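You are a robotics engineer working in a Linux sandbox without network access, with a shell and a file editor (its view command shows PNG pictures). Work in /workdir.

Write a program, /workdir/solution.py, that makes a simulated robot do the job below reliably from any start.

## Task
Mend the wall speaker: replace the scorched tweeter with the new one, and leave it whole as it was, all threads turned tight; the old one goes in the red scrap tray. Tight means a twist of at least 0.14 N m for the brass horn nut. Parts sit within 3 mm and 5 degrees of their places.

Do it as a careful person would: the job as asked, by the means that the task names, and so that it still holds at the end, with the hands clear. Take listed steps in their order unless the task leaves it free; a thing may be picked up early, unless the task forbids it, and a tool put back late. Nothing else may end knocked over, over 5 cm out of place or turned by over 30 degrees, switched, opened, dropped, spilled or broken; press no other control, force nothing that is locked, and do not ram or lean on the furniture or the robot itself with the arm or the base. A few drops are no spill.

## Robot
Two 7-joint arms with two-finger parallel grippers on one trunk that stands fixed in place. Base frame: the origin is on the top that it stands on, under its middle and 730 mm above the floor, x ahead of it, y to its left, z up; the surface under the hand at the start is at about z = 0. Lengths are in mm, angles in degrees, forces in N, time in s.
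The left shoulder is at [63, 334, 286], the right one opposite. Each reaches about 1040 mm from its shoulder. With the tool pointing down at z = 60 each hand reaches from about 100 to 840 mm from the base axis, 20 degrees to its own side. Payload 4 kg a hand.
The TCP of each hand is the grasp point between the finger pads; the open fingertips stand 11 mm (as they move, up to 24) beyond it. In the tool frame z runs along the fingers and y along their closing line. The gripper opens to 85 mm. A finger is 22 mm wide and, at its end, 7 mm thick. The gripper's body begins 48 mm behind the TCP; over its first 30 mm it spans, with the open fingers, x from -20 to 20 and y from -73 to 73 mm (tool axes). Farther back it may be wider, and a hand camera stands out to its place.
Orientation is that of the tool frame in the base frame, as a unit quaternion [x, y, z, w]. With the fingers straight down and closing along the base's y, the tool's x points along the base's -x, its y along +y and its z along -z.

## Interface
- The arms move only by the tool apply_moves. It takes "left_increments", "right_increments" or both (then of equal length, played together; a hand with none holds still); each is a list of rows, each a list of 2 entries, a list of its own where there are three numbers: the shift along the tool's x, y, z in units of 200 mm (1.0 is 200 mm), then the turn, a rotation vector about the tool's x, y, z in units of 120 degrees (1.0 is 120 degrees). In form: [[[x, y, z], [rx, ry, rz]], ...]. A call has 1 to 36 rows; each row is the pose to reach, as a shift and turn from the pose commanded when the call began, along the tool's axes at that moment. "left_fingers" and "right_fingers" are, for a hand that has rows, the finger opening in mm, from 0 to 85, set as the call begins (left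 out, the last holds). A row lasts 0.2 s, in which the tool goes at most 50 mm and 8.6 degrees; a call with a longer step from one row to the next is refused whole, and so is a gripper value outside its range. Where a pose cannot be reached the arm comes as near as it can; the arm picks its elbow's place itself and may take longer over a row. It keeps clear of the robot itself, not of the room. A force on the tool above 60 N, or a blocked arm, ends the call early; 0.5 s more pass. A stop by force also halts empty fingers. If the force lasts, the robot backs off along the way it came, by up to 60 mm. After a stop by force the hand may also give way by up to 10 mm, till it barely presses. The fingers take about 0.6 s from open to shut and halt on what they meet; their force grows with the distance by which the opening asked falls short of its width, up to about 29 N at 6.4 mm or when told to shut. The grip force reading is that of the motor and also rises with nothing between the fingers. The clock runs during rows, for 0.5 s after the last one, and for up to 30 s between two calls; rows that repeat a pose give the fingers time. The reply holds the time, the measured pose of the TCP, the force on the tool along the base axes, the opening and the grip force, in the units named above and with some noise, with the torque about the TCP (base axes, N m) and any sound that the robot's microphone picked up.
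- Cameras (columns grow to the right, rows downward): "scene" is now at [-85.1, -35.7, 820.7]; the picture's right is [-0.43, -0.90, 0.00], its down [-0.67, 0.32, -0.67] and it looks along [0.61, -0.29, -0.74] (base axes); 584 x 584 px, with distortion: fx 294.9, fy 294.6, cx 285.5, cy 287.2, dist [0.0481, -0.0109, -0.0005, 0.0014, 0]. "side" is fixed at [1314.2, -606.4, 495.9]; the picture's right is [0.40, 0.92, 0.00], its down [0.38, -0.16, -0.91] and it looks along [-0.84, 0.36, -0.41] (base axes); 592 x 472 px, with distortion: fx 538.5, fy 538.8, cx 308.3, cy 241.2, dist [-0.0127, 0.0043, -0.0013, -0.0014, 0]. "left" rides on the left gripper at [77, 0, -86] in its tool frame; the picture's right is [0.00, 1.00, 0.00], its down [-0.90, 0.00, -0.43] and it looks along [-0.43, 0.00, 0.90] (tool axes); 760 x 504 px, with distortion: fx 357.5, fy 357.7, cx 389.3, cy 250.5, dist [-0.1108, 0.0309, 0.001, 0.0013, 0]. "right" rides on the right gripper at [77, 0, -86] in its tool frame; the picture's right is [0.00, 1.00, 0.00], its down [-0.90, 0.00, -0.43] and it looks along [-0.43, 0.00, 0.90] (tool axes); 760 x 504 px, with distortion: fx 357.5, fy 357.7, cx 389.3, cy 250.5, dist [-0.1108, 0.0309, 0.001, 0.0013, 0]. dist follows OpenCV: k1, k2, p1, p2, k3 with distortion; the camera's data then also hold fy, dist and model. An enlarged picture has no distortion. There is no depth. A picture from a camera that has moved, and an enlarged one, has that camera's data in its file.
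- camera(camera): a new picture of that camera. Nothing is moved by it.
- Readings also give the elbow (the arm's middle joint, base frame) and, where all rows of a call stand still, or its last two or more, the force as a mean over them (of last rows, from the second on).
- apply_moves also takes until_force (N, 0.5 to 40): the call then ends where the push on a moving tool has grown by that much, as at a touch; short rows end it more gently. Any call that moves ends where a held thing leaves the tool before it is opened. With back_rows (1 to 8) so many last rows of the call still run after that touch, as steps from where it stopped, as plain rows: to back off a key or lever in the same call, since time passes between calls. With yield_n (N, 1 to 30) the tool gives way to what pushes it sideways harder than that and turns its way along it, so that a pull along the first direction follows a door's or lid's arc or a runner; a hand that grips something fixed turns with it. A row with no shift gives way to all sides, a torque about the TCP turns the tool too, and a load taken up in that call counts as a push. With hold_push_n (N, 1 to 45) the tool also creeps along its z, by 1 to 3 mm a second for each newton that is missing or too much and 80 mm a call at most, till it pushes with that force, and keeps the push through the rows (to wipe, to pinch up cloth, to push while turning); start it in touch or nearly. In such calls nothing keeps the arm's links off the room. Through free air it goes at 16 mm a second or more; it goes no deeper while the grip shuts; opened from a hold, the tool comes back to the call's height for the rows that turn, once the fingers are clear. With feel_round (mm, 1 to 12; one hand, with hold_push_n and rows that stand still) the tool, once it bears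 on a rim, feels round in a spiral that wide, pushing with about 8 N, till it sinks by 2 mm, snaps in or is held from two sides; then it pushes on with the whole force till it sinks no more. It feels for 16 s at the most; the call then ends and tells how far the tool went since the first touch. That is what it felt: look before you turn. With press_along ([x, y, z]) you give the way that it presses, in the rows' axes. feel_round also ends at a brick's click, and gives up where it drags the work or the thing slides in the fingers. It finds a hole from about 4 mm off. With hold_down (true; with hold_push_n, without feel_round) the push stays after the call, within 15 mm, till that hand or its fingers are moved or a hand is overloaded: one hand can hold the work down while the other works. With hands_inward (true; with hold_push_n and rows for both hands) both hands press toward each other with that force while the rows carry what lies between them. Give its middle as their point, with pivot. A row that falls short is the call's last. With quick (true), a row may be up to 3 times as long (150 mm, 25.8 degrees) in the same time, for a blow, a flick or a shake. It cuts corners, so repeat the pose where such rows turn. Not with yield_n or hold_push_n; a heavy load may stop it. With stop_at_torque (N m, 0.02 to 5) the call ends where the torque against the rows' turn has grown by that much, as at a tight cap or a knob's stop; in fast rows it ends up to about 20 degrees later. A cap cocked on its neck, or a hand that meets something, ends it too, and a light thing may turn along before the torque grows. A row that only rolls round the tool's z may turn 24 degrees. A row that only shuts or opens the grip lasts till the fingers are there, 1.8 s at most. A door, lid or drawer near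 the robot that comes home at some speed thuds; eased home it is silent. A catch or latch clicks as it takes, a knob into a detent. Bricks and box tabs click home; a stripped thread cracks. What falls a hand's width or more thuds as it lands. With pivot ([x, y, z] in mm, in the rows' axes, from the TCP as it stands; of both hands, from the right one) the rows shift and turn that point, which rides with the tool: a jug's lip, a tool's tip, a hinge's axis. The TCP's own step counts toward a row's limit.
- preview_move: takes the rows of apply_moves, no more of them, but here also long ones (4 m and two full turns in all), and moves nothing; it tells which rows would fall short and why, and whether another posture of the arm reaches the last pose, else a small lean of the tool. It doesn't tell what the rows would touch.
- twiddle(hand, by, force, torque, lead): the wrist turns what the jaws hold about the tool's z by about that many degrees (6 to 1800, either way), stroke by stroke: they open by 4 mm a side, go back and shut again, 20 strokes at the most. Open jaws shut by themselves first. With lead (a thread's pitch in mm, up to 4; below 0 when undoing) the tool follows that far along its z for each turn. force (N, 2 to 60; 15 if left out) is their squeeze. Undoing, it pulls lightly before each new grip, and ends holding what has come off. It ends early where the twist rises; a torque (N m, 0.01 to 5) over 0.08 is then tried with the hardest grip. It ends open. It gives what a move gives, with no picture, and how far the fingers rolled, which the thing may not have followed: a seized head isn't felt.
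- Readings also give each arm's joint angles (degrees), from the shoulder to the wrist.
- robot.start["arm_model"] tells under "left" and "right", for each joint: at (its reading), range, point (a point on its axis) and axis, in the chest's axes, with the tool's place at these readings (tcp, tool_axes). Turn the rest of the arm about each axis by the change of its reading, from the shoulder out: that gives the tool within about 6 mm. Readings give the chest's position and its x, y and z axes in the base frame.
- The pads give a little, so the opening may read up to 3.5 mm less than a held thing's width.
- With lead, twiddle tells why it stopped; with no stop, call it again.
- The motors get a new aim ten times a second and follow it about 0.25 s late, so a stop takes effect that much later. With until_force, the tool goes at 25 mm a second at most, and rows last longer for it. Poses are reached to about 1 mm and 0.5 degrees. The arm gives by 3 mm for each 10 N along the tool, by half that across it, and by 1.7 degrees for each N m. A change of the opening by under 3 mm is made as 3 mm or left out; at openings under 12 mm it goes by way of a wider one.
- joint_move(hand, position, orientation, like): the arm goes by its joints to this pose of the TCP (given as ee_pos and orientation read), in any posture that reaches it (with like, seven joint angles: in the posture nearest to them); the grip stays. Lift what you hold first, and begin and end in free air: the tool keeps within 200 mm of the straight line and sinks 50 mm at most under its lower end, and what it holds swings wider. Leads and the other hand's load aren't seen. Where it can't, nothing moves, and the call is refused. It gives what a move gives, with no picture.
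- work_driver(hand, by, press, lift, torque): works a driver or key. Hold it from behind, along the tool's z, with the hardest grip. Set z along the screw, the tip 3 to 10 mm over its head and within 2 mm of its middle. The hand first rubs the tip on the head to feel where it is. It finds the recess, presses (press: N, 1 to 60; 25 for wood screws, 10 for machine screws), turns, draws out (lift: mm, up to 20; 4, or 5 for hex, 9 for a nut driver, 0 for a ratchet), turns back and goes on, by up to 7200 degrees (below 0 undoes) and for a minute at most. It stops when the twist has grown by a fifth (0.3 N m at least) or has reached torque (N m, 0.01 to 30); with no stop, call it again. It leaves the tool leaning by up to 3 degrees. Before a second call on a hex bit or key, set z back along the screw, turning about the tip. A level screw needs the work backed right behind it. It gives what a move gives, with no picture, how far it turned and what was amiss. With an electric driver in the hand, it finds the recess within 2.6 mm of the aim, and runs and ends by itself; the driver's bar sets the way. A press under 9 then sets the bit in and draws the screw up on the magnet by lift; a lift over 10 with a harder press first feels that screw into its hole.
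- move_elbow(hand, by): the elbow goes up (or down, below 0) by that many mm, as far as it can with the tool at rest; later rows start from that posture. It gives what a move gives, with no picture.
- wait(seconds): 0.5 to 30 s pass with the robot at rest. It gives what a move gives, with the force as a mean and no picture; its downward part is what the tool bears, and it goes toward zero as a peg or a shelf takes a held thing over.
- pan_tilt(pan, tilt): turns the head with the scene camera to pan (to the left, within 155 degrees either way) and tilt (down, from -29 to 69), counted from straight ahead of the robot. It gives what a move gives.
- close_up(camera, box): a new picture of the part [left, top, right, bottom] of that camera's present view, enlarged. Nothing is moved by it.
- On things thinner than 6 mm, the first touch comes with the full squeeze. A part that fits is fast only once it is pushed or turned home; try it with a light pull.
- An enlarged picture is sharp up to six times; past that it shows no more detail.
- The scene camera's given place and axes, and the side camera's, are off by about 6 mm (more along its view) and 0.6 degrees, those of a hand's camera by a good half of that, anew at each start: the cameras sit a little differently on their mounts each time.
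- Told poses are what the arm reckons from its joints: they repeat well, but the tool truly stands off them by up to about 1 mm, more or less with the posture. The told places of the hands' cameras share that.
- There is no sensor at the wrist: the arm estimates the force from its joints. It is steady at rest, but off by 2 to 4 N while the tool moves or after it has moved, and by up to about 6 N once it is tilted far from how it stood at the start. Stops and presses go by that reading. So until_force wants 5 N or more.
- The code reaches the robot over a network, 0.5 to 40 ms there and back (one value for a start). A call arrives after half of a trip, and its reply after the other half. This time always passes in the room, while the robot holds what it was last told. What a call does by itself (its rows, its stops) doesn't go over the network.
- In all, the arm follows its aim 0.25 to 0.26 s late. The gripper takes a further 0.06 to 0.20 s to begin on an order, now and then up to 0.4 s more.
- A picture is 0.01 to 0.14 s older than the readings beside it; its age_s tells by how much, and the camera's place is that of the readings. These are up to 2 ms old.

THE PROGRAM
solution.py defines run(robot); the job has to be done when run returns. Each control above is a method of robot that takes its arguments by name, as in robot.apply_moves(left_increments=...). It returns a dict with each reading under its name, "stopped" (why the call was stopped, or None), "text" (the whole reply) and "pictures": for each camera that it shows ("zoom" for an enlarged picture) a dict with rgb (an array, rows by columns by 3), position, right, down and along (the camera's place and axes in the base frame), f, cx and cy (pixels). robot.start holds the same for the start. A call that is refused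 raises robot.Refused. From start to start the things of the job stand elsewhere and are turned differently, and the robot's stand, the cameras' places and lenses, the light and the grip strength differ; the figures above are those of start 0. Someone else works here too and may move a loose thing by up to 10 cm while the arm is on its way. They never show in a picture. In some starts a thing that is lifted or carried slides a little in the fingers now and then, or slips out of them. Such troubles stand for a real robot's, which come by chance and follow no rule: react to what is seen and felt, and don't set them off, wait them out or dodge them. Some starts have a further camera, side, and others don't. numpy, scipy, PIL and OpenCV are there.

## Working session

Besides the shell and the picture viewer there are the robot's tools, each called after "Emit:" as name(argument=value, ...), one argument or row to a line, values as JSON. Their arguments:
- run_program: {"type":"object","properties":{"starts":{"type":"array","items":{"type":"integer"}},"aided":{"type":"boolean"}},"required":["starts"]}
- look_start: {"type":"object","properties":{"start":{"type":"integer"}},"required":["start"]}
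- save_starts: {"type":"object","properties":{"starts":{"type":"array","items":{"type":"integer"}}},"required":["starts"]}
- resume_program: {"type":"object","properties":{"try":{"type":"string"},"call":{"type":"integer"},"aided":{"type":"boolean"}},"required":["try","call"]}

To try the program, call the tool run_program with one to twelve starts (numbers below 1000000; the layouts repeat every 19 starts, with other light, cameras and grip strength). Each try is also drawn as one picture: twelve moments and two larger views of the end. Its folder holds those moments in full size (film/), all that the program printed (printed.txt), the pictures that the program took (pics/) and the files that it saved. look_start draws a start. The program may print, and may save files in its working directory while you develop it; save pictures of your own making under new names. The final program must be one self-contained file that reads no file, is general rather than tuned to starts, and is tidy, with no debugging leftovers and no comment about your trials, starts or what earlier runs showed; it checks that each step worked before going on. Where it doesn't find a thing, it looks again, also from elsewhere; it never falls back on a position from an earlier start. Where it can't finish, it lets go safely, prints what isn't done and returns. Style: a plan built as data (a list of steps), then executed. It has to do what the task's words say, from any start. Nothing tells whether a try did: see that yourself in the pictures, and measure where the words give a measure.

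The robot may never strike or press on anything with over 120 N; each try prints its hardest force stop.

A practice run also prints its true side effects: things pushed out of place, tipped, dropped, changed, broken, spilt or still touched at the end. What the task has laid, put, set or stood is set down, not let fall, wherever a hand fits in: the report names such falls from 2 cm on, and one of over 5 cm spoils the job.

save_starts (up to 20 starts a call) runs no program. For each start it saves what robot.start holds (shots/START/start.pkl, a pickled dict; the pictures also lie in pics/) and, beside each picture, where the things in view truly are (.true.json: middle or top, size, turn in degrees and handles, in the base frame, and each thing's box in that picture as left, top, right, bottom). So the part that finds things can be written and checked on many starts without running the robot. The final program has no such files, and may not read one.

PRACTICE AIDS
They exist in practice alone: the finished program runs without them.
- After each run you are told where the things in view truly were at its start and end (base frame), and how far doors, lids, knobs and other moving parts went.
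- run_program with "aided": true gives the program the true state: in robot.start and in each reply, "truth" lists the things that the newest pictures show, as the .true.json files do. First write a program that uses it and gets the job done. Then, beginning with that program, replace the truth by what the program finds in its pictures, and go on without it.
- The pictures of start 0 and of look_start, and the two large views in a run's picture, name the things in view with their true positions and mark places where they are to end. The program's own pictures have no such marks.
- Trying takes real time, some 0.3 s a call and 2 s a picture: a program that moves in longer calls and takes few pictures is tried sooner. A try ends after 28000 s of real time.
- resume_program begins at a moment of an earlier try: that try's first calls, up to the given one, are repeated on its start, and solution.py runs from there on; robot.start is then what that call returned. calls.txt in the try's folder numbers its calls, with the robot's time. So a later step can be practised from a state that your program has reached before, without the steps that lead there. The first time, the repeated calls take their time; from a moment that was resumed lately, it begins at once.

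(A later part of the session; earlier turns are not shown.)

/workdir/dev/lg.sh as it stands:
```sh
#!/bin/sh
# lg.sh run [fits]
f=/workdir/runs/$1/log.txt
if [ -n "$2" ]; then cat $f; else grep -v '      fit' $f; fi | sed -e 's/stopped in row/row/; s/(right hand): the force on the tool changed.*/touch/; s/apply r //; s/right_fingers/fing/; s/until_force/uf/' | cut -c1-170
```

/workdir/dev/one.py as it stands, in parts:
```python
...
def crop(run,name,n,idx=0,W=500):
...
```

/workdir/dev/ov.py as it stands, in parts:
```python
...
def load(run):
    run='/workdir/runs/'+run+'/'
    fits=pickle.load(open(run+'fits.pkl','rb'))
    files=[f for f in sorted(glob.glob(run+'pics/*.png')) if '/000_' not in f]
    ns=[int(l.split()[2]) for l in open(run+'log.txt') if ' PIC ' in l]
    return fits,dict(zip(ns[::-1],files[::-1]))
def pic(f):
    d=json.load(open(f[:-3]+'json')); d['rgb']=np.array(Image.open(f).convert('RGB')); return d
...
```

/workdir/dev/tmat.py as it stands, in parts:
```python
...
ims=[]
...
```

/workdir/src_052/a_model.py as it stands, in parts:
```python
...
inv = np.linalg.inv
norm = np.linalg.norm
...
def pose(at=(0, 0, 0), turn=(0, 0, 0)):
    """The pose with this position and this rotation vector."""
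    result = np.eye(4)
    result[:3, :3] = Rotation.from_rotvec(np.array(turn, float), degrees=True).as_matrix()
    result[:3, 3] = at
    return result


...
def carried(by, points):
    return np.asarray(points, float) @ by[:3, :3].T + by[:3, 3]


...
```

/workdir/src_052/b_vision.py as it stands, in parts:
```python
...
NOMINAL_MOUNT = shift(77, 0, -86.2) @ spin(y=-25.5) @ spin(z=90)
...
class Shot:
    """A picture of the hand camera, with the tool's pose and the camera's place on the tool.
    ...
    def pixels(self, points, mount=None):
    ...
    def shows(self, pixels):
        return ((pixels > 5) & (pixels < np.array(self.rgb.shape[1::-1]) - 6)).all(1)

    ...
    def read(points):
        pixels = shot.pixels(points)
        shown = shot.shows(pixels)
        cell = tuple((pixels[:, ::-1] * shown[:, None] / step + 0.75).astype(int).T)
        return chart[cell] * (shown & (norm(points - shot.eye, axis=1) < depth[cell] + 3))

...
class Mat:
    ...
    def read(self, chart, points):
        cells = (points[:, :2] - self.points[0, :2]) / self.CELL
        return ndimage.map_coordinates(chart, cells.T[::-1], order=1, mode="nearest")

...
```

```bash
cd /workdir && ls runs/053_start400 runs/053_start400/film | head -40; grep -n twiddle runs/053_start400/calls.txt | cut -c1-400 | tail -8; sh dev/lg.sh 052_start323 | grep twidd | tail -4; grep twidd runs/052_start323/log.txt | tail -2 | cut -c1-600; python - <<'E'
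from PIL import Image,ImageDraw
import glob
fs=sorted(glob.glob('/workdir/runs/053_*/film.png'))
out=Image.new('RGB',(4*480,3*320))
for k,f in enumerate(fs):
    im=Image.open(f).convert('RGB').crop((658,600,1262,1000)).resize((480,320),Image.LANCZOS)
    ImageDraw.Draw(im).text((5,5),f.split('/')[-2][-3:],fill=(255,255,255)); out.paste(im,(k%4*480,k//4*320))
out.save('/workdir/pics/ends053.png')
E
```

```text
runs/053_start400:
calls.txt
film
film.png
pics
printed.txt
solution.py

runs/053_start400/film:
00_0s.png
01_34s.png
02_68s.png
03_87s.png
04_107s.png
05_328s.png
06_510s.png
07_678s.png
08_806s.png
09_945s.png
10_1255s.png
11_1540s.png
421:421 1196.7 s twiddle
423:423 1254.7 s twiddle
425:425 1269.7 s twiddle
427:427 1281.7 s twiddle
450:450 1361.9 s twiddle
452:452 1420.2 s twiddle
454:454 1478.5 s twiddle
456:456 1490.7 s twiddle
  c472 t1472 twidd r [0.1 48.1 138.6 y90.0 t-0.7 0.1] o31.3 F [-1.2, -0.1, 0.7] q3 36 q5 -27 q7 -100 {'by': 720, 'lead': 1.0, 'force': 20, 'torque': 0.25}  fingers rolled
  c474 t1530 twidd r [0.1 48.5 135.7 y89.6 t0.1 0.3] o31.3 F [-0.7, 0.2, 0.3] q3 34 q5 -25 q7 -102 {'by': 720, 'lead': 1.0, 'force': 20, 'torque': 0.25}  fingers rolled: 
  c476 t1588 twidd r [0.1 47.9 131.6 y89.7 t0.1 0.7] o30.9 F [0.1, 0.5, 0.4] q3 33 q5 -25 q7 -103 {'by': 720, 'lead': 1.0, 'force': 20, 'torque': 0.25}  fingers rolled: 7
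  c478 t1601 twidd r [0.1 47.8 133.8 y67.6 t-0.0 0.2] o31.3 F [-1.0, -0.6, 0.3] q3 39 q5 -29 q7 -122 {'by': 720, 'lead': 1.0, 'force': 20, 'torque': 0.25} STOP the twist 
  c476 t1588 twidd r [0.1 47.9 131.6 y89.7 t0.1 0.7] o30.9 F [0.1, 0.5, 0.4] q3 33 q5 -25 q7 -103 {'by': 720, 'lead': 1.0, 'force': 20, 'torque': 0.25}  fingers rolled: 720.0 strokes: 5
  c478 t1601 twidd r [0.1 47.8 133.8 y67.6 t-0.0 0.2] o31.3 F [-1.0, -0.6, 0.3] q3 39 q5 -29 q7 -122 {'by': 720, 'lead': 1.0, 'force': 20, 'torque': 0.25} STOP the twist at the wrist rose to the torque asked for fingers rolled: 11.0 strokes: 2
```

View /workdir/pics/ends053.png

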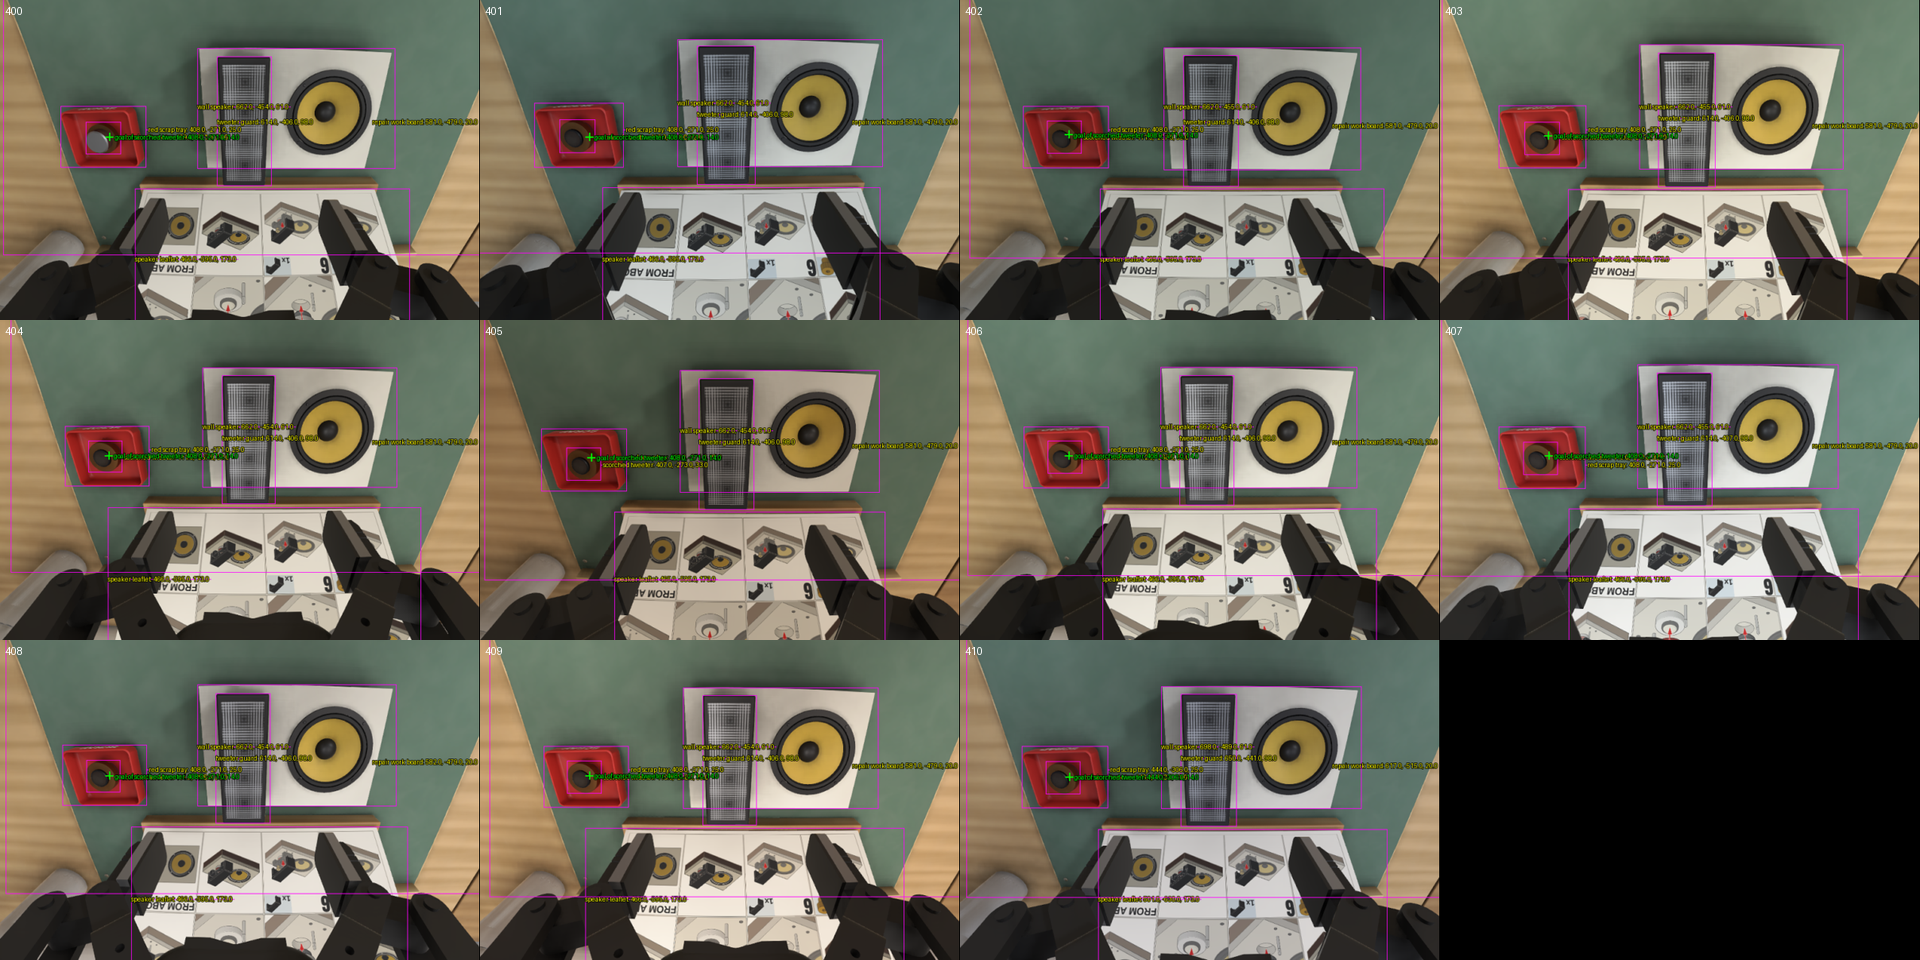

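Emit:
run_program(
  starts=[412,413,414,415,416,417,418,430,431,432,433,434],
)

```text
start 412: the program ran to its end; ended at 1390 s after 408 calls; force stops 0; side effects: none; picture: runs/054_start412/film.png
truly, at the start (base frame, mm): new tweeter middle [898.0, -559.0, 29.0], turned 179.0 degrees; tweeter spacer ring middle [615.0, -406.0, 88.0], turned 135.0 degrees; horn plate middle [615.0, -406.0, 90.0], turned 135.0 degrees; brass horn nut middle [649.0, -372.0, 110.0], turned 135.0 degrees; brass horn nut middle [581.0, -440.0, 110.0], turned 135.0 degrees; tweeter guard middle [615.0, -406.0, 98.0], turned 135.0 degrees; scorched tweeter middle [615.0, -406.0, 73.0], turned 135.0 degrees; horn scrap top [408.0, -271.0, 14.0], turned 135.0 degrees; speaker leaflet middle [466.0, -595.0, 173.0], turned 135.0 degrees; repair work board middle [581.0, -479.0, 20.0], turned 135.0 degrees; red scrap tray middle [408.0, -271.0, 25.0], turned 135.0 degrees; wall speaker middle [663.0, -454.0, 61.0], turned 135.0 degrees
truly, at the end (base frame, mm): new tweeter middle [614.0, -406.0, 73.0], turned -93.0 degrees; tweeter spacer ring middle [615.0, -406.0, 88.0], turned 107.0 degrees; horn plate middle [614.0, -405.0, 90.0], turned 135.0 degrees; brass horn nut middle [648.0, -372.0, 110.0], turned 69.0 degrees; brass horn nut middle [580.0, -440.0, 110.0], turned 65.0 degrees; tweeter guard middle [614.0, -406.0, 98.0], turned 135.0 degrees; scorched tweeter middle [408.0, -270.0, 33.0], turned 135.0 degrees; horn scrap top [408.0, -271.0, 14.0], turned 135.0 degrees; wall speaker middle [662.0, -454.0, 61.0], turned 135.0 degrees; speaker leaflet middle [466.0, -595.0, 173.0], turned 135.0 degrees; repair work board middle [581.0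, -479.0, 20.0], turned 135.0 degrees; red scrap tray middle [408.0, -271.0, 25.0], turned 135.0 degrees; clip microphone box middle [444.0, 484.0, 16.0], turned 49.0 degrees
fit part new tweeter: the part has slipped from the fingers
fit part new tweeter: the part has slipped from the fingers
The speaker is mended.

start 413: the program ran to its end; ended at 1283 s after 354 calls; force stops 0; side effects: none; picture: runs/054_start413/film.png
truly, at the start (base frame, mm): new tweeter middle [887.0, -576.0, 29.0], turned 135.0 degrees; tweeter spacer ring middle [614.0, -407.0, 88.0], turned 135.0 degrees; horn plate middle [614.0, -407.0, 90.0], turned 135.0 degrees; brass horn nut middle [648.0, -373.0, 110.0], turned 135.0 degrees; brass horn nut middle [581.0, -441.0, 110.0], turned 135.0 degrees; tweeter guard middle [614.0, -407.0, 98.0], turned 135.0 degrees; scorched tweeter middle [614.0, -407.0, 73.0], turned 135.0 degrees; horn scrap top [408.0, -271.0, 14.0], turned 135.0 degrees; speaker leaflet middle [465.0, -595.0, 173.0], turned 135.0 degrees; repair work board middle [581.0, -479.0, 20.0], turned 135.0 degrees; red scrap tray middle [408.0, -271.0, 25.0], turned 135.0 degrees; wall speaker middle [663.0, -455.0, 61.0], turned 135.0 degrees
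truly, at the end (base frame, mm): new tweeter middle [613.0, -406.0, 73.0], turned -164.0 degrees; tweeter spacer ring middle [613.0, -406.0, 88.0], turned 106.0 degrees; horn plate middle [613.0, -408.0, 90.0], turned 135.0 degrees; brass horn nut middle [647.0, -372.0, 110.0], turned 68.0 degrees; brass horn nut middle [579.0, -441.0, 110.0], turned 70.0 degrees; tweeter guard middle [613.0, -406.0, 98.0], turned 135.0 degrees; scorched tweeter middle [411.0, -268.0, 33.0], turned 135.0 degrees; horn scrap top [408.0, -271.0, 14.0], turned 135.0 degrees; wall speaker middle [662.0, -454.0, 61.0], turned 135.0 degrees; speaker leaflet middle [466.0, -595.0, 173.0], turned 135.0 degrees; repair work board middle [581.0, -479.0, 20.0], turned 135.0 degrees; red scrap tray middle [408.0, -271.0, 25.0], turned 135.0 degrees; clip microphone box middle [444.0, 484.0, 16.0], turned 49.0 degrees; direct box middle [373.0, 540.0, 18.0], turned 42.0 degrees
The speaker is mended.

start 414: the program ran to its end; ended at 1261 s after 346 calls; force stops 0; side effects: none; picture: runs/054_start414/film.png
truly, at the start (base frame, mm): new tweeter middle [874.0, -676.0, 29.0], turned -164.0 degrees; tweeter spacer ring middle [615.0, -406.0, 88.0], turned 135.0 degrees; horn plate middle [615.0, -406.0, 90.0], turned 135.0 degrees; brass horn nut middle [649.0, -372.0, 110.0], turned 135.0 degrees; brass horn nut middle [581.0, -440.0, 110.0], turned 135.0 degrees; tweeter guard middle [615.0, -406.0, 98.0], turned 135.0 degrees; scorched tweeter middle [615.0, -406.0, 73.0], turned 135.0 degrees; horn scrap top [408.0, -271.0, 14.0], turned 135.0 degrees; speaker leaflet middle [466.0, -595.0, 173.0], turned 135.0 degrees; repair work board middle [581.0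, -479.0, 20.0], turned 135.0 degrees; red scrap tray middle [408.0, -271.0, 25.0], turned 135.0 degrees; wall speaker middle [663.0, -454.0, 61.0], turned 135.0 degrees
truly, at the end (base frame, mm): new tweeter middle [615.0, -406.0, 73.0], turned -104.0 degrees; tweeter spacer ring middle [614.0, -407.0, 88.0], turned 106.0 degrees; horn plate middle [614.0, -408.0, 90.0], turned 135.0 degrees; brass horn nut middle [648.0, -372.0, 110.0], turned 17.0 degrees; brass horn nut middle [580.0, -440.0, 110.0], turned 65.0 degrees; tweeter guard middle [614.0, -406.0, 98.0], turned 135.0 degrees; scorched tweeter middle [410.0, -269.0, 33.0], turned 135.0 degrees; horn scrap top [408.0, -271.0, 14.0], turned 135.0 degrees; wall speaker middle [662.0, -454.0, 61.0], turned 135.0 degrees; speaker leaflet middle [466.0, -595.0, 173.0], turned 135.0 degrees; repair work board middle [581.0, -479.0, 20.0], turned 135.0 degrees; red scrap tray middle [408.0, -271.0, 25.0], turned 135.0 degrees; clip microphone box middle [444.0, 484.0, 16.0], turned 49.0 degrees; direct box middle [373.0, 540.0, 18.0], turned 42.0 degrees
The speaker is mended.

start 415: the program ran to its end; ended at 1267 s after 361 calls; force stops 0; side effects: none; picture: runs/054_start415/film.png
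truly, at the start (base frame, mm): new tweeter middle [786.0, -685.0, 29.0], turned 72.0 degrees; tweeter spacer ring middle [615.0, -406.0, 88.0], turned 135.0 degrees; horn plate middle [615.0, -406.0, 90.0], turned 135.0 degrees; brass horn nut middle [649.0, -372.0, 110.0], turned 135.0 degrees; brass horn nut middle [581.0, -440.0, 110.0], turned 135.0 degrees; tweeter guard middle [615.0, -406.0, 98.0], turned 135.0 degrees; scorched tweeter middle [615.0, -406.0, 73.0], turned 135.0 degrees; horn scrap top [408.0, -271.0, 14.0], turned 135.0 degrees; speaker leaflet middle [466.0, -595.0, 173.0], turned 135.0 degrees; repair work board middle [581.0, -479.0, 20.0], turned 135.0 degrees; red scrap tray middle [408.0, -271.0, 25.0], turned 135.0 degrees; wall speaker middle [663.0, -454.0, 61.0], turned 135.0 degrees
truly, at the end (base frame, mm): new tweeter middle [615.0, -406.0, 73.0], turned 132.0 degrees; tweeter spacer ring middle [614.0, -406.0, 88.0], turned 106.0 degrees; horn plate middle [614.0, -408.0, 90.0], turned 135.0 degrees; brass horn nut middle [648.0, -372.0, 110.0], turned 91.0 degrees; brass horn nut middle [580.0, -440.0, 110.0], turned 65.0 degrees; tweeter guard middle [614.0, -406.0, 98.0], turned 135.0 degrees; scorched tweeter middle [409.0, -268.0, 33.0], turned 135.0 degrees; horn scrap top [408.0, -271.0, 14.0], turned 135.0 degrees; wall speaker middle [662.0, -454.0, 61.0], turned 135.0 degrees; speaker leaflet middle [466.0, -595.0, 173.0], turned 135.0 degrees; repair work board middle [581.0, -479.0, 20.0], turned 135.0 degrees; red scrap tray middle [408.0, -271.0, 25.0], turned 135.0 degrees; clip microphone box middle [444.0, 484.0, 16.0], turned 49.0 degrees; direct box middle [373.0, 540.0, 18.0], turned 42.0 degrees
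The speaker is mended.

start 416: the program ran to its end; ended at 1313 s after 377 calls; force stops 0; side effects: none; picture: runs/054_start416/film.png
truly, at the start (base frame, mm): new tweeter middle [911.0, -542.0, 29.0], turned 126.0 degrees; tweeter spacer ring middle [650.0, -442.0, 88.0], turned 135.0 degrees; horn plate middle [650.0, -442.0, 90.0], turned 135.0 degrees; brass horn nut middle [684.0, -408.0, 110.0], turned 135.0 degrees; brass horn nut middle [616.0, -476.0, 110.0], turned 135.0 degrees; tweeter guard middle [650.0, -442.0, 98.0], turned 135.0 degrees; scorched tweeter middle [650.0, -442.0, 73.0], turned 135.0 degrees; horn scrap top [443.0, -306.0, 14.0], turned 135.0 degrees; speaker leaflet middle [501.0, -631.0, 173.0], turned 135.0 degrees; red scrap tray middle [443.0, -306.0, 25.0], turned 135.0 degrees; repair work board middle [617.0, -515.0, 20.0], turned 135.0 degrees; wall speaker middle [698.0, -490.0, 61.0], turned 135.0 degrees
truly, at the end (base frame, mm): new tweeter middle [649.0, -442.0, 73.0], turned 173.0 degrees; tweeter spacer ring middle [650.0, -442.0, 88.0], turned 112.0 degrees; horn plate middle [649.0, -443.0, 90.0], turned 135.0 degrees; brass horn nut middle [683.0, -408.0, 110.0], turned 18.0 degrees; brass horn nut middle [615.0, -476.0, 110.0], turned 68.0 degrees; tweeter guard middle [649.0, -442.0, 98.0], turned 135.0 degrees; scorched tweeter middle [447.0, -303.0, 33.0], turned 135.0 degrees; horn scrap top [443.0, -306.0, 14.0], turned 135.0 degrees; wall speaker middle [698.0, -490.0, 61.0], turned 135.0 degrees; speaker leaflet middle [501.0, -631.0, 173.0], turned 135.0 degrees; repair work board middle [617.0, -515.0, 20.0], turned 135.0 degrees; red scrap tray middle [443.0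, -306.0, 25.0], turned 135.0 degrees; clip microphone box middle [479.0, 448.0, 16.0], turned 49.0 degrees; direct box middle [409.0, 505.0, 18.0], turned 42.0 degrees
lay aside spacer ring: the part has slipped from the fingers
The speaker is mended.

start 417: the program ran to its end; ended at 1369 s after 399 calls; force stops 0; side effects: none; picture: runs/054_start417/film.png
truly, at the start (base frame, mm): new tweeter middle [823.0, -671.0, 29.0], turned 153.0 degrees; tweeter spacer ring middle [615.0, -406.0, 88.0], turned 135.0 degrees; horn plate middle [615.0, -406.0, 90.0], turned 135.0 degrees; brass horn nut middle [649.0, -372.0, 110.0], turned 135.0 degrees; brass horn nut middle [581.0, -440.0, 110.0], turned 135.0 degrees; tweeter guard middle [615.0, -406.0, 98.0], turned 135.0 degrees; scorched tweeter middle [615.0, -406.0, 73.0], turned 135.0 degrees; horn scrap top [408.0, -271.0, 14.0], turned 135.0 degrees; speaker leaflet middle [466.0, -595.0, 173.0], turned 135.0 degrees; repair work board middle [581.0, -479.0, 20.0], turned 135.0 degrees; red scrap tray middle [408.0, -271.0, 25.0], turned 135.0 degrees; wall speaker middle [663.0, -454.0, 61.0], turned 135.0 degrees
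truly, at the end (base frame, mm): new tweeter middle [615.0, -406.0, 73.0], turned -134.0 degrees; tweeter spacer ring middle [614.0, -407.0, 88.0], turned 158.0 degrees; horn plate middle [614.0, -408.0, 90.0], turned 135.0 degrees; brass horn nut middle [648.0, -372.0, 110.0], turned 67.0 degrees; brass horn nut middle [580.0, -440.0, 110.0], turned 0.0 degrees; tweeter guard middle [614.0, -406.0, 98.0], turned 135.0 degrees; scorched tweeter middle [406.0, -272.0, 33.0], turned 135.0 degrees; horn scrap top [408.0, -271.0, 14.0], turned 135.0 degrees; wall speaker middle [662.0, -454.0, 61.0], turned 135.0 degrees; speaker leaflet middle [466.0, -595.0, 173.0], turned 135.0 degrees; repair work board middle [581.0, -479.0, 20.0], turned 135.0 degrees; red scrap tray middle [408.0, -271.0, 25.0], turned 135.0 degrees; clip microphone box middle [444.0, 484.0, 16.0], turned 49.0 degrees; direct box middle [373.0, 540.0, 18.0], turned 42.0 degrees
lay aside horn plate: the part has slipped from the fingers
fit part new tweeter: the part has slipped from the fingers
The speaker is mended.

start 418: the program ran to its end; ended at 1262 s after 351 calls; force stops 0; side effects: none; picture: runs/054_start418/film.png
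truly, at the start (base frame, mm): new tweeter middle [800.0, -387.0, 29.0], turned 81.0 degrees; tweeter spacer ring middle [614.0, -407.0, 88.0], turned 135.0 degrees; horn plate middle [614.0, -407.0, 90.0], turned 135.0 degrees; brass horn nut middle [648.0, -373.0, 110.0], turned 135.0 degrees; brass horn nut middle [581.0, -441.0, 110.0], turned 135.0 degrees; tweeter guard middle [614.0, -407.0, 98.0], turned 135.0 degrees; scorched tweeter middle [614.0, -407.0, 73.0], turned 135.0 degrees; horn scrap top [408.0, -271.0, 14.0], turned 135.0 degrees; speaker leaflet middle [465.0, -595.0, 173.0], turned 135.0 degrees; repair work board middle [581.0, -479.0, 20.0], turned 135.0 degrees; red scrap tray middle [408.0, -271.0, 25.0], turned 135.0 degrees; wall speaker middle [663.0, -455.0, 61.0], turned 135.0 degrees
truly, at the end (base frame, mm): new tweeter middle [615.0, -406.0, 73.0], turned 98.0 degrees; tweeter spacer ring middle [615.0, -406.0, 88.0], turned 135.0 degrees; horn plate middle [614.0, -408.0, 90.0], turned 135.0 degrees; brass horn nut middle [648.0, -373.0, 110.0], turned 65.0 degrees; brass horn nut middle [580.0, -441.0, 110.0], turned -1.0 degrees; tweeter guard middle [614.0, -407.0, 98.0], turned 135.0 degrees; scorched tweeter middle [409.0, -271.0, 33.0], turned 135.0 degrees; horn scrap top [408.0, -271.0, 14.0], turned 135.0 degrees; wall speaker middle [662.0, -455.0, 61.0], turned 135.0 degrees; speaker leaflet middle [466.0, -595.0, 173.0], turned 135.0 degrees; repair work board middle [581.0, -479.0, 20.0], turned 135.0 degrees; red scrap tray middle [408.0, -271.0, 25.0], turned 135.0 degrees; clip microphone box middle [444.0, 484.0, 16.0], turned 49.0 degrees; direct box middle [373.0, 540.0, 18.0], turned 42.0 degrees
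The speaker is mended.

start 430: the program ran to its end; ended at 1274 s after 352 calls; force stops 0; side effects: none; picture: runs/054_start430/film.png
truly, at the start (base frame, mm): new tweeter middle [800.0, -575.0, 29.0], turned 91.0 degrees; tweeter spacer ring middle [615.0, -406.0, 88.0], turned 135.0 degrees; horn plate middle [615.0, -406.0, 90.0], turned 135.0 degrees; brass horn nut middle [649.0, -372.0, 110.0], turned 135.0 degrees; brass horn nut middle [581.0, -440.0, 110.0], turned 135.0 degrees; tweeter guard middle [615.0, -406.0, 98.0], turned 135.0 degrees; scorched tweeter middle [615.0, -406.0, 73.0], turned 135.0 degrees; horn scrap top [408.0, -271.0, 14.0], turned 135.0 degrees; red scrap tray middle [408.0, -271.0, 25.0], turned 135.0 degrees; speaker leaflet middle [466.0, -595.0, 173.0], turned 135.0 degrees; repair work board middle [581.0, -479.0, 20.0], turned 135.0 degrees
truly, at the end (base frame, mm): new tweeter middle [614.0, -407.0, 73.0], turned 165.0 degrees; tweeter spacer ring middle [614.0, -407.0, 88.0], turned 174.0 degrees; horn plate middle [614.0, -406.0, 90.0], turned 135.0 degrees; brass horn nut middle [647.0, -373.0, 110.0], turned 67.0 degrees; brass horn nut middle [580.0, -441.0, 110.0], turned 21.0 degrees; tweeter guard middle [613.0, -407.0, 98.0], turned 135.0 degrees; scorched tweeter middle [411.0, -267.0, 33.0], turned 135.0 degrees; horn scrap top [408.0, -271.0, 14.0], turned 135.0 degrees; wall speaker middle [662.0, -455.0, 61.0], turned 135.0 degrees; speaker leaflet middle [466.0, -595.0, 173.0], turned 135.0 degrees; repair work board middle [581.0, -479.0, 20.0], turned 135.0 degrees; red scrap tray middle [408.0, -271.0, 25.0], turned 135.0 degrees; clip microphone box middle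 [444.0, 484.0, 16.0], turned 49.0 degrees; direct box middle [373.0, 540.0, 18.0], turned 42.0 degrees
The speaker is mended.

start 431: the simulator could not run this start; take another

start 432: the program ran to its end; ended at 1273 s after 352 calls; force stops 0; side effects: none; picture: runs/054_start432/film.png
truly, at the start (base frame, mm): new tweeter middle [887.0, -575.0, 29.0], turned 136.0 degrees; tweeter spacer ring middle [615.0, -406.0, 88.0], turned 135.0 degrees; horn plate middle [615.0, -406.0, 90.0], turned 135.0 degrees; brass horn nut middle [649.0, -372.0, 110.0], turned 135.0 degrees; brass horn nut middle [581.0, -440.0, 110.0], turned 135.0 degrees; tweeter guard middle [615.0, -406.0, 98.0], turned 135.0 degrees; scorched tweeter middle [615.0, -406.0, 73.0], turned 135.0 degrees; horn scrap top [408.0, -271.0, 14.0], turned 135.0 degrees; speaker leaflet middle [466.0, -595.0, 173.0], turned 135.0 degrees; repair work board middle [581.0, -479.0, 20.0], turned 135.0 degrees; red scrap tray middle [408.0, -271.0, 25.0], turned 135.0 degrees; wall speaker middle [663.0, -454.0, 61.0], turned 135.0 degrees
truly, at the end (base frame, mm): new tweeter middle [614.0, -406.0, 73.0], turned -180.0 degrees; tweeter spacer ring middle [615.0, -406.0, 88.0], turned 106.0 degrees; horn plate middle [615.0, -406.0, 90.0], turned 135.0 degrees; brass horn nut middle [648.0, -372.0, 110.0], turned 71.0 degrees; brass horn nut middle [580.0, -440.0, 110.0], turned 16.0 degrees; tweeter guard middle [614.0, -406.0, 98.0], turned 135.0 degrees; scorched tweeter middle [410.0, -269.0, 33.0], turned 135.0 degrees; horn scrap top [408.0, -271.0, 14.0], turned 135.0 degrees; wall speaker middle [663.0, -454.0, 61.0], turned 135.0 degrees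; speaker leaflet middle [466.0, -595.0, 173.0], turned 135.0 degrees; repair work board middle [581.0, -479.0, 20.0], turned 135.0 degrees; red scrap tray middle [408.0, -271.0, 25.0], turned 135.0 degrees; clip microphone box middle [444.0, 484.0, 16.0], turned 49.0 degrees; direct box middle [373.0, 540.0, 18.0], turned 42.0 degrees
The speaker is mended.

start 433: the program ran to its end; ended at 1185 s after 503 calls; force stops 0; side effects: none; picture: runs/054_start433/film.png
truly, at the start (base frame, mm): new tweeter middle [874.0, -676.0, 29.0], turned -164.0 degrees; tweeter spacer ring middle [615.0, -406.0, 88.0], turned 135.0 degrees; horn plate middle [615.0, -406.0, 90.0], turned 135.0 degrees; brass horn nut middle [649.0, -372.0, 110.0], turned 135.0 degrees; brass horn nut middle [581.0, -440.0, 110.0], turned 135.0 degrees; tweeter guard middle [615.0, -406.0, 98.0], turned 135.0 degrees; scorched tweeter middle [615.0, -406.0, 73.0], turned 135.0 degrees; horn scrap top [408.0, -271.0, 14.0], turned 135.0 degrees; speaker leaflet middle [466.0, -595.0, 173.0], turned 135.0 degrees; repair work board middle [581.0, -479.0, 20.0], turned 135.0 degrees; red scrap tray middle [408.0, -271.0, 25.0], turned 135.0 degrees; wall speaker middle [663.0, -454.0, 61.0], turned 135.0 degrees
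truly, at the end (base frame, mm): new tweeter middle [615.0, -407.0, 73.0], turned -104.0 degrees; tweeter spacer ring middle [680.0, -272.0, 16.0], turned 121.0 degrees; horn plate middle [688.0, -250.0, 37.0], turned -96.0 degrees; brass horn nut middle [698.0, -322.0, 22.0], turned 93.0 degrees; brass horn nut middle [495.0, -352.0, 22.0], turned 92.0 degrees; tweeter guard middle [468.0, -119.0, 47.0], turned 135.0 degrees; scorched tweeter middle [410.0, -269.0, 33.0], turned 135.0 degrees; horn scrap top [408.0, -271.0, 14.0], turned 135.0 degrees; wall speaker middle [663.0, -454.0, 61.0], turned 135.0 degrees; red scrap tray middle [408.0, -271.0, 25.0], turned 135.0 degrees; clip microphone box middle [444.0, 484.0, 16.0], turned 49.0 degrees; repair work board middle [581.0, -479.0, 20.0], turned 135.0 degrees; speaker leaflet middle [466.0, -595.0, 173.0], turned 135.0 degrees; direct box middle [373.0, 540.0, 18.0], turned 42.0 degrees
fit part spacer ring: the hand does not get round the spacer ring
fit part spacer ring: the hand does not get round the spacer ring
fit part spacer ring: the hand does not get round the spacer ring
fit part spacer ring: the hand did not arrive: out of reach
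fit part spacer ring: the hand did not arrive: out of reach
Not done: fit part spacer ring; fit part horn plate; screw on first nut; screw on second nut; fit part guard; withdraw

start 434: the simulator could not run this start; take another
```

View /workdir/runs/054_start433/film.png

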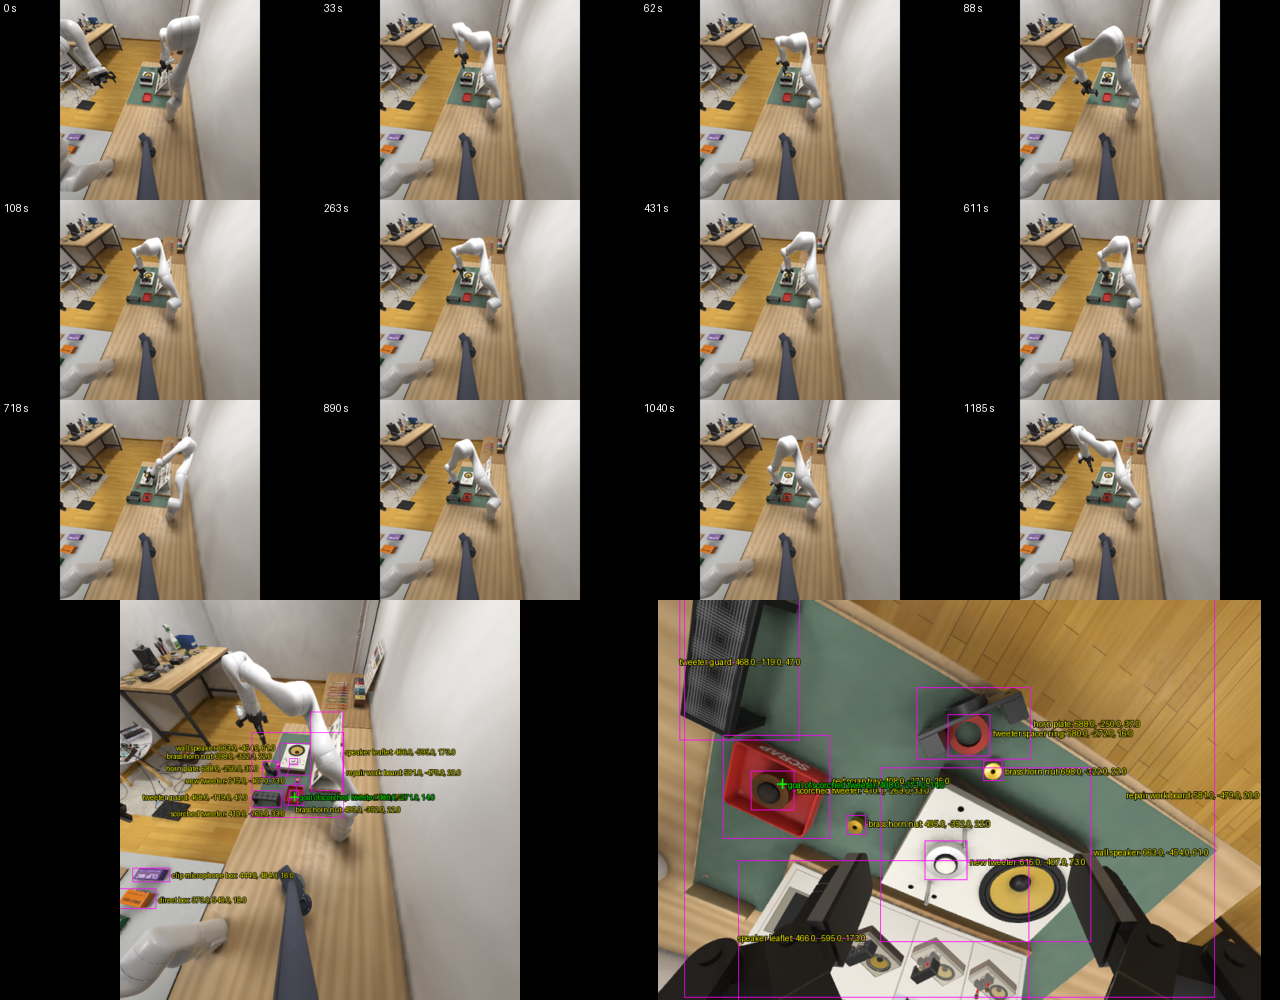

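```bash
cd /workdir; cp solution.py solution_053_clean.py; ls runs/054_start433/pics | grep png | tr '\n' ' '; sed -n '200,300p' runs/054_start433/calls.txt | awk '{printf "%s:%s:%s ", $1,$2,substr($4,1,5)}'
```

```text
000_left.png 000_right.png 000_scene.png 000_side.png 008_right.png 011_right.png 013_right.png 017_right.png 021_right.png 025_right.png 028_right.png 030_right.png 033_right.png 036_right.png 039_right.png 045_right.png 053_right.png 056_right.png 058_right.png 063_right.png 086_zoom.png 092_zoom.png 100_right.png 102_right.png 104_right.png 107_right.png 129_zoom.png 134_zoom.png 141_right.png 143_right.png 145_right.png 150_right.png 152_right.png 157_right.png 164_right.png 166_right.png 168_right.png 171_right.png 174_zoom.png 179_zoom.png 186_right.png 189_right.png 191_right.png 195_right.png 197_zoom.png 202_right.png 204_zoom.png 211_right.png 215_right.png 217_right.png 221_right.png 223_zoom.png 228_right.png 229_zoom.png 241_right.png 243_right.png 245_right.png 249_right.png 251_right.png 253_right.png 256_right.png 258_zoom.png 264_zoom.png 271_right.png 274_right.png 276_right.png 284_right.png 286_right.png 294_right.png 296_right.png 303_right.png 305_right.png 314_right.png 316_right.png 318_right.png 321_zoom.png 323_zoom.png 325_right.png 327_right.png 330_right.png 332_zoom.png 337_zoom.png 344_right.png 347_right.png 349_right.png 357_right.png 359_right.png 366_right.png 368_right.png 375_right.png 377_right.png 389_right.png 391_right.png 393_right.png 395_zoom.png 397_zoom.png 399_right.png 401_right.png 404_right.png 406_zoom.png 412_zoom.png 419_right.png 422_right.png 424_right.png 435_right.png 437_right.png 445_right.png 447_right.png 456_right.png 459_right.png 469_right.png 471_right.png 473_right.png 475_zoom.png 477_zoom.png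 479_right.png 481_right.png 485_right.png 487_zoom.png 492_zoom.png 499_right.png 502_right.png 504_right.png 514_right.png 516_right.png 520_right.png 522_right.png 525_zoom.png 527_zoom.png 529_right.png 200:706.3:apply 201:708.1:apply 202:712.6:apply 203:713.7:apply 204:713.7:camer 205:713.9:close 206:715.2:apply 207:717.6:apply 208:718.8:apply 209:721.1:apply 210:722.2:apply 211:723.5:apply 212:724.8:apply 213:725.9:apply 214:729.0:joint 215:730.3:apply 216:730.3:camer 217:732.6:apply 218:732.7:camer 219:734.3:apply 220:734.3:camer 221:735.9:apply 222:737.1:apply 223:739.8:apply 224:739.8:camer 225:746.5:apply 226:746.5:camer 227:748.1:apply 228:748.1:camer 229:749.3:apply 230:752.2:apply 231:752.3:camer 232:754.1:apply 233:754.1:close 234:755.9:apply 235:758.0:apply 236:761.3:apply 237:762.6:apply 238:762.6:close 239:763.5:apply 240:765.8:apply 241:766.9:apply 242:768.4:apply 243:769.8:apply 244:771.1:apply 245:771.1:camer 246:773.4:apply 247:775.3:apply 248:775.3:camer 249:776.9:apply 250:776.9:camer 251:779.2:apply 252:780.3:apply 253:782.4:apply 254:783.8:apply 255:785.1:apply 256:786.1:apply 257:787.2:apply 258:787.3:camer 259:788.9:apply 260:788.9:camer 261:791.2:apply 262:793.4:apply 263:794.6:apply 264:796.0:apply 265:797.0:apply 266:798.1:apply 267:798.2:camer 268:799.8:apply 269:799.8:camer 270:802.3:apply 271:804.4:apply 272:805.6:apply 273:806.9:apply 274:808.0:apply 275:809.1:apply 276:809.1:camer 277:810.8:apply 278:810.8:camer 279:813.2:apply 280:815.0:apply 281:816.4:apply 282:817.7:apply 283:819.2:wait 284:820.5:apply 285:821.9:apply 286:824.0:apply 287:824.0:camer 288:825.8:apply 289:825.9:camer 290:827.6:apply 291:827.6:camer 292:843.5:apply 293:843.5:close 294:845.3:apply 295:845.3:close 296:859.1:apply 297:859.1:camer 298:860.7:apply 299:860.7:camer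 300:861.9:apply 
```

```bash
cd /workdir && cat > dev/sheet.py <<'E'
import sys,glob,cv2,numpy as np,json
run=sys.argv[1]; ims=[]
for n in sys.argv[2].split(','):
    f=glob.glob(f'/workdir/runs/{run}/pics/{int(n):03d}_*.png')[0]
    im=(255*(cv2.imread(f)/255.)**.8).astype(np.uint8); im=cv2.resize(im,(608,403),interpolation=cv2.INTER_AREA)
    cv2.putText(im,n,(5,20),0,.7,(0,255,255),2); ims.append(im); print(n,np.round(json.load(open(f[:-3]+'json'))['position']))
while len(ims)%3: ims.append(ims[0]*0)
cv2.imwrite('/workdir/pics/ov.png',np.vstack([np.hstack(ims[i:i+3]) for i in range(0,len(ims),3)]))
E
python dev/sheet.py 054_start433 211,271,274,276,284,286,294,296,303
```

```text
211 [ 464. -214.  213.]
271 [ 686. -195.  192.]
274 [ 656. -170.  216.]
276 [ 657. -171.  149.]
284 [ 658. -170.  217.]
286 [ 658. -170.  149.]
294 [ 658. -170.  217.]
296 [ 657. -171.  149.]
303 [ 659. -170.  216.]
```

View /workdir/pics/ov.png

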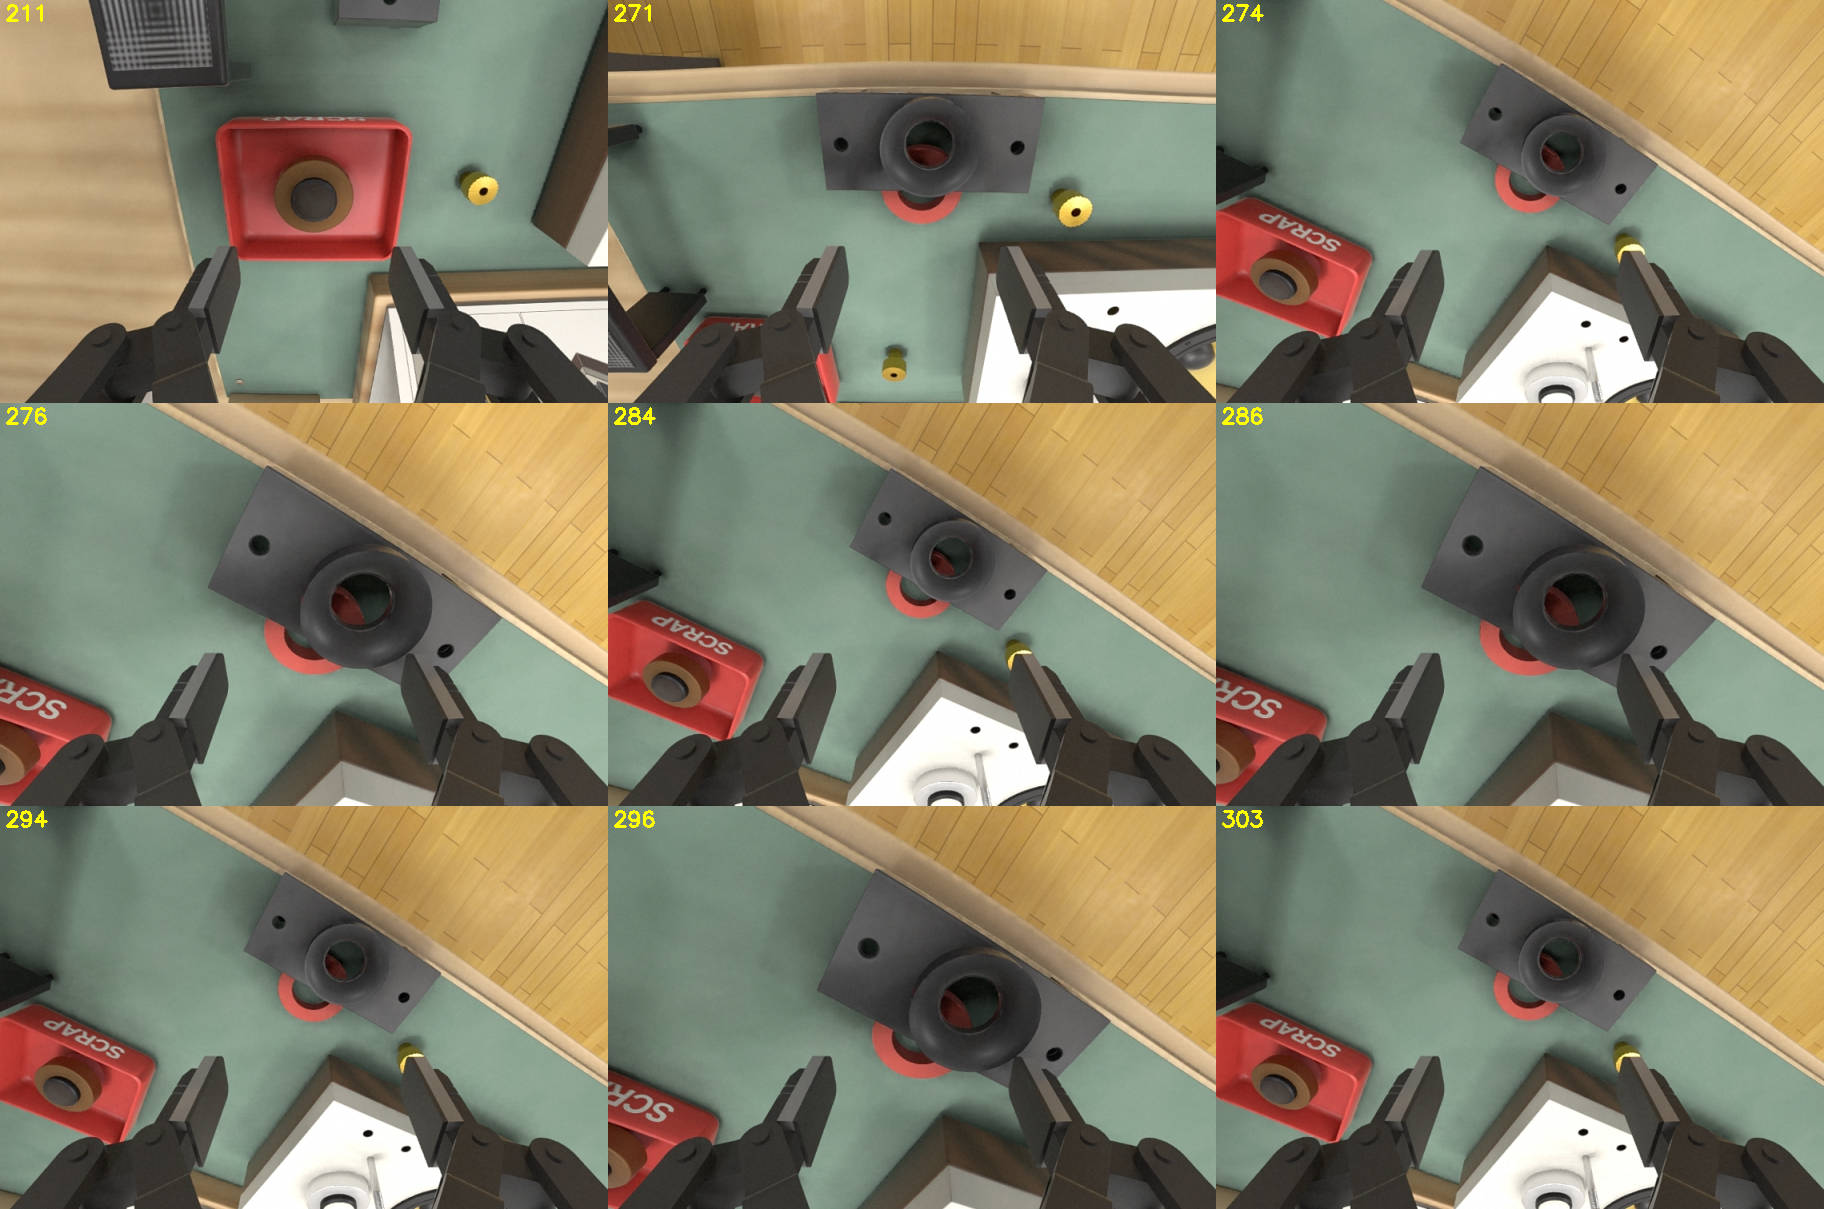

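```bash
cd /workdir && python dev/sheet.py 054_start433 314,316,327,344,366,391; python - <<'E'
exec(open('/workdir/dev/ov.py').read().split("if __name__")[0])
B=pose((615,-406,0),(0,0,135))
ims=[]
for n in (271,274,276):
    p=pic(glob.glob(f'/workdir/runs/054_start433/pics/{n:03d}_*.png')[0]); s=Shot(p,NOMINAL_MOUNT,np.ones(3),76)
    print(n,carried(inv(B),s.eye).round())
# profile across the rim: for each view the ground-plane y of colour changes
for n in (13,17,21,25,271,274,276,316):
    p=pic(glob.glob(f'/workdir/runs/054_start433/pics/{n:03d}_*.png')[0]); s=Shot(p,NOMINAL_MOUNT,np.ones(3),76)
    ys=np.arange(-160,-260,-1.0); e=carried(inv(B),s.eye)
    px=s.pixels(carried(B,[(190,y,10) for y in ys])); ok=s.shows(px)
    v=cv2.remap(s.rgb,px[None].astype(np.float32),None,cv2.INTER_LINEAR)[0]
    g=np.linalg.norm(np.diff(v,axis=0),axis=1)*ok[1:]*ok[:-1]
    print(n,e.round(),[(ys[i]-.5,int(g[i])) for i in range(1,len(g)-1) if g[i]>7 and g[i]>=g[i-1] and g[i]>g[i+1]])
E
```

```text
314 [ 669. -352.  376.]
316 [ 742. -240.  335.]
327 [ 688. -195.  149.]
344 [ 630. -187.  192.]
366 [ 634. -183.  217.]
391 [ 684. -233.  336.]
271 [  99. -200.  192.]
274 [ 138. -195.  216.]
276 [ 137. -196.  149.]
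13 [ 91. -31. 296.] []
17 [-126.    2.  296.] [(np.float64(-201.5), 48), (np.float64(-225.5), 64), (np.float64(-243.5), 45)]
21 [  1.  78. 297.] [(np.float64(-171.5), 48), (np.float64(-198.5), 33)]
25 [-19. -75. 296.] []
271 [  99. -200.  192.] [(np.float64(-170.5), 7), (np.float64(-185.5), 58), (np.float64(-189.5), 69), (np.float64(-191.5), 25), (np.float64(-193.5), 16), (np.float64(-195.5), 9), (np.float64(-200.5), 16), (np.float64(-203.5), 84), (np.float64(-213.5), 22), (np.float64(-231.5), 7)]
274 [ 138. -195.  216.] [(np.float64(-171.5), 7), (np.float64(-185.5), 59), (np.float64(-187.5), 22), (np.float64(-189.5), 64), (np.float64(-192.5), 23), (np.float64(-196.5), 10), (np.float64(-204.5), 38)]
276 [ 137. -196.  149.] [(np.float64(-185.5), 41), (np.float64(-189.5), 63)]
316 [  28. -207.  335.] [(np.float64(-181.5), 7), (np.float64(-185.5), 37), (np.float64(-188.5), 44), (np.float64(-192.5), 14), (np.float64(-199.5), 8), (np.float64(-204.5), 65), (np.float64(-226.5), 30), (np.float64(-248.5), 8)]
```

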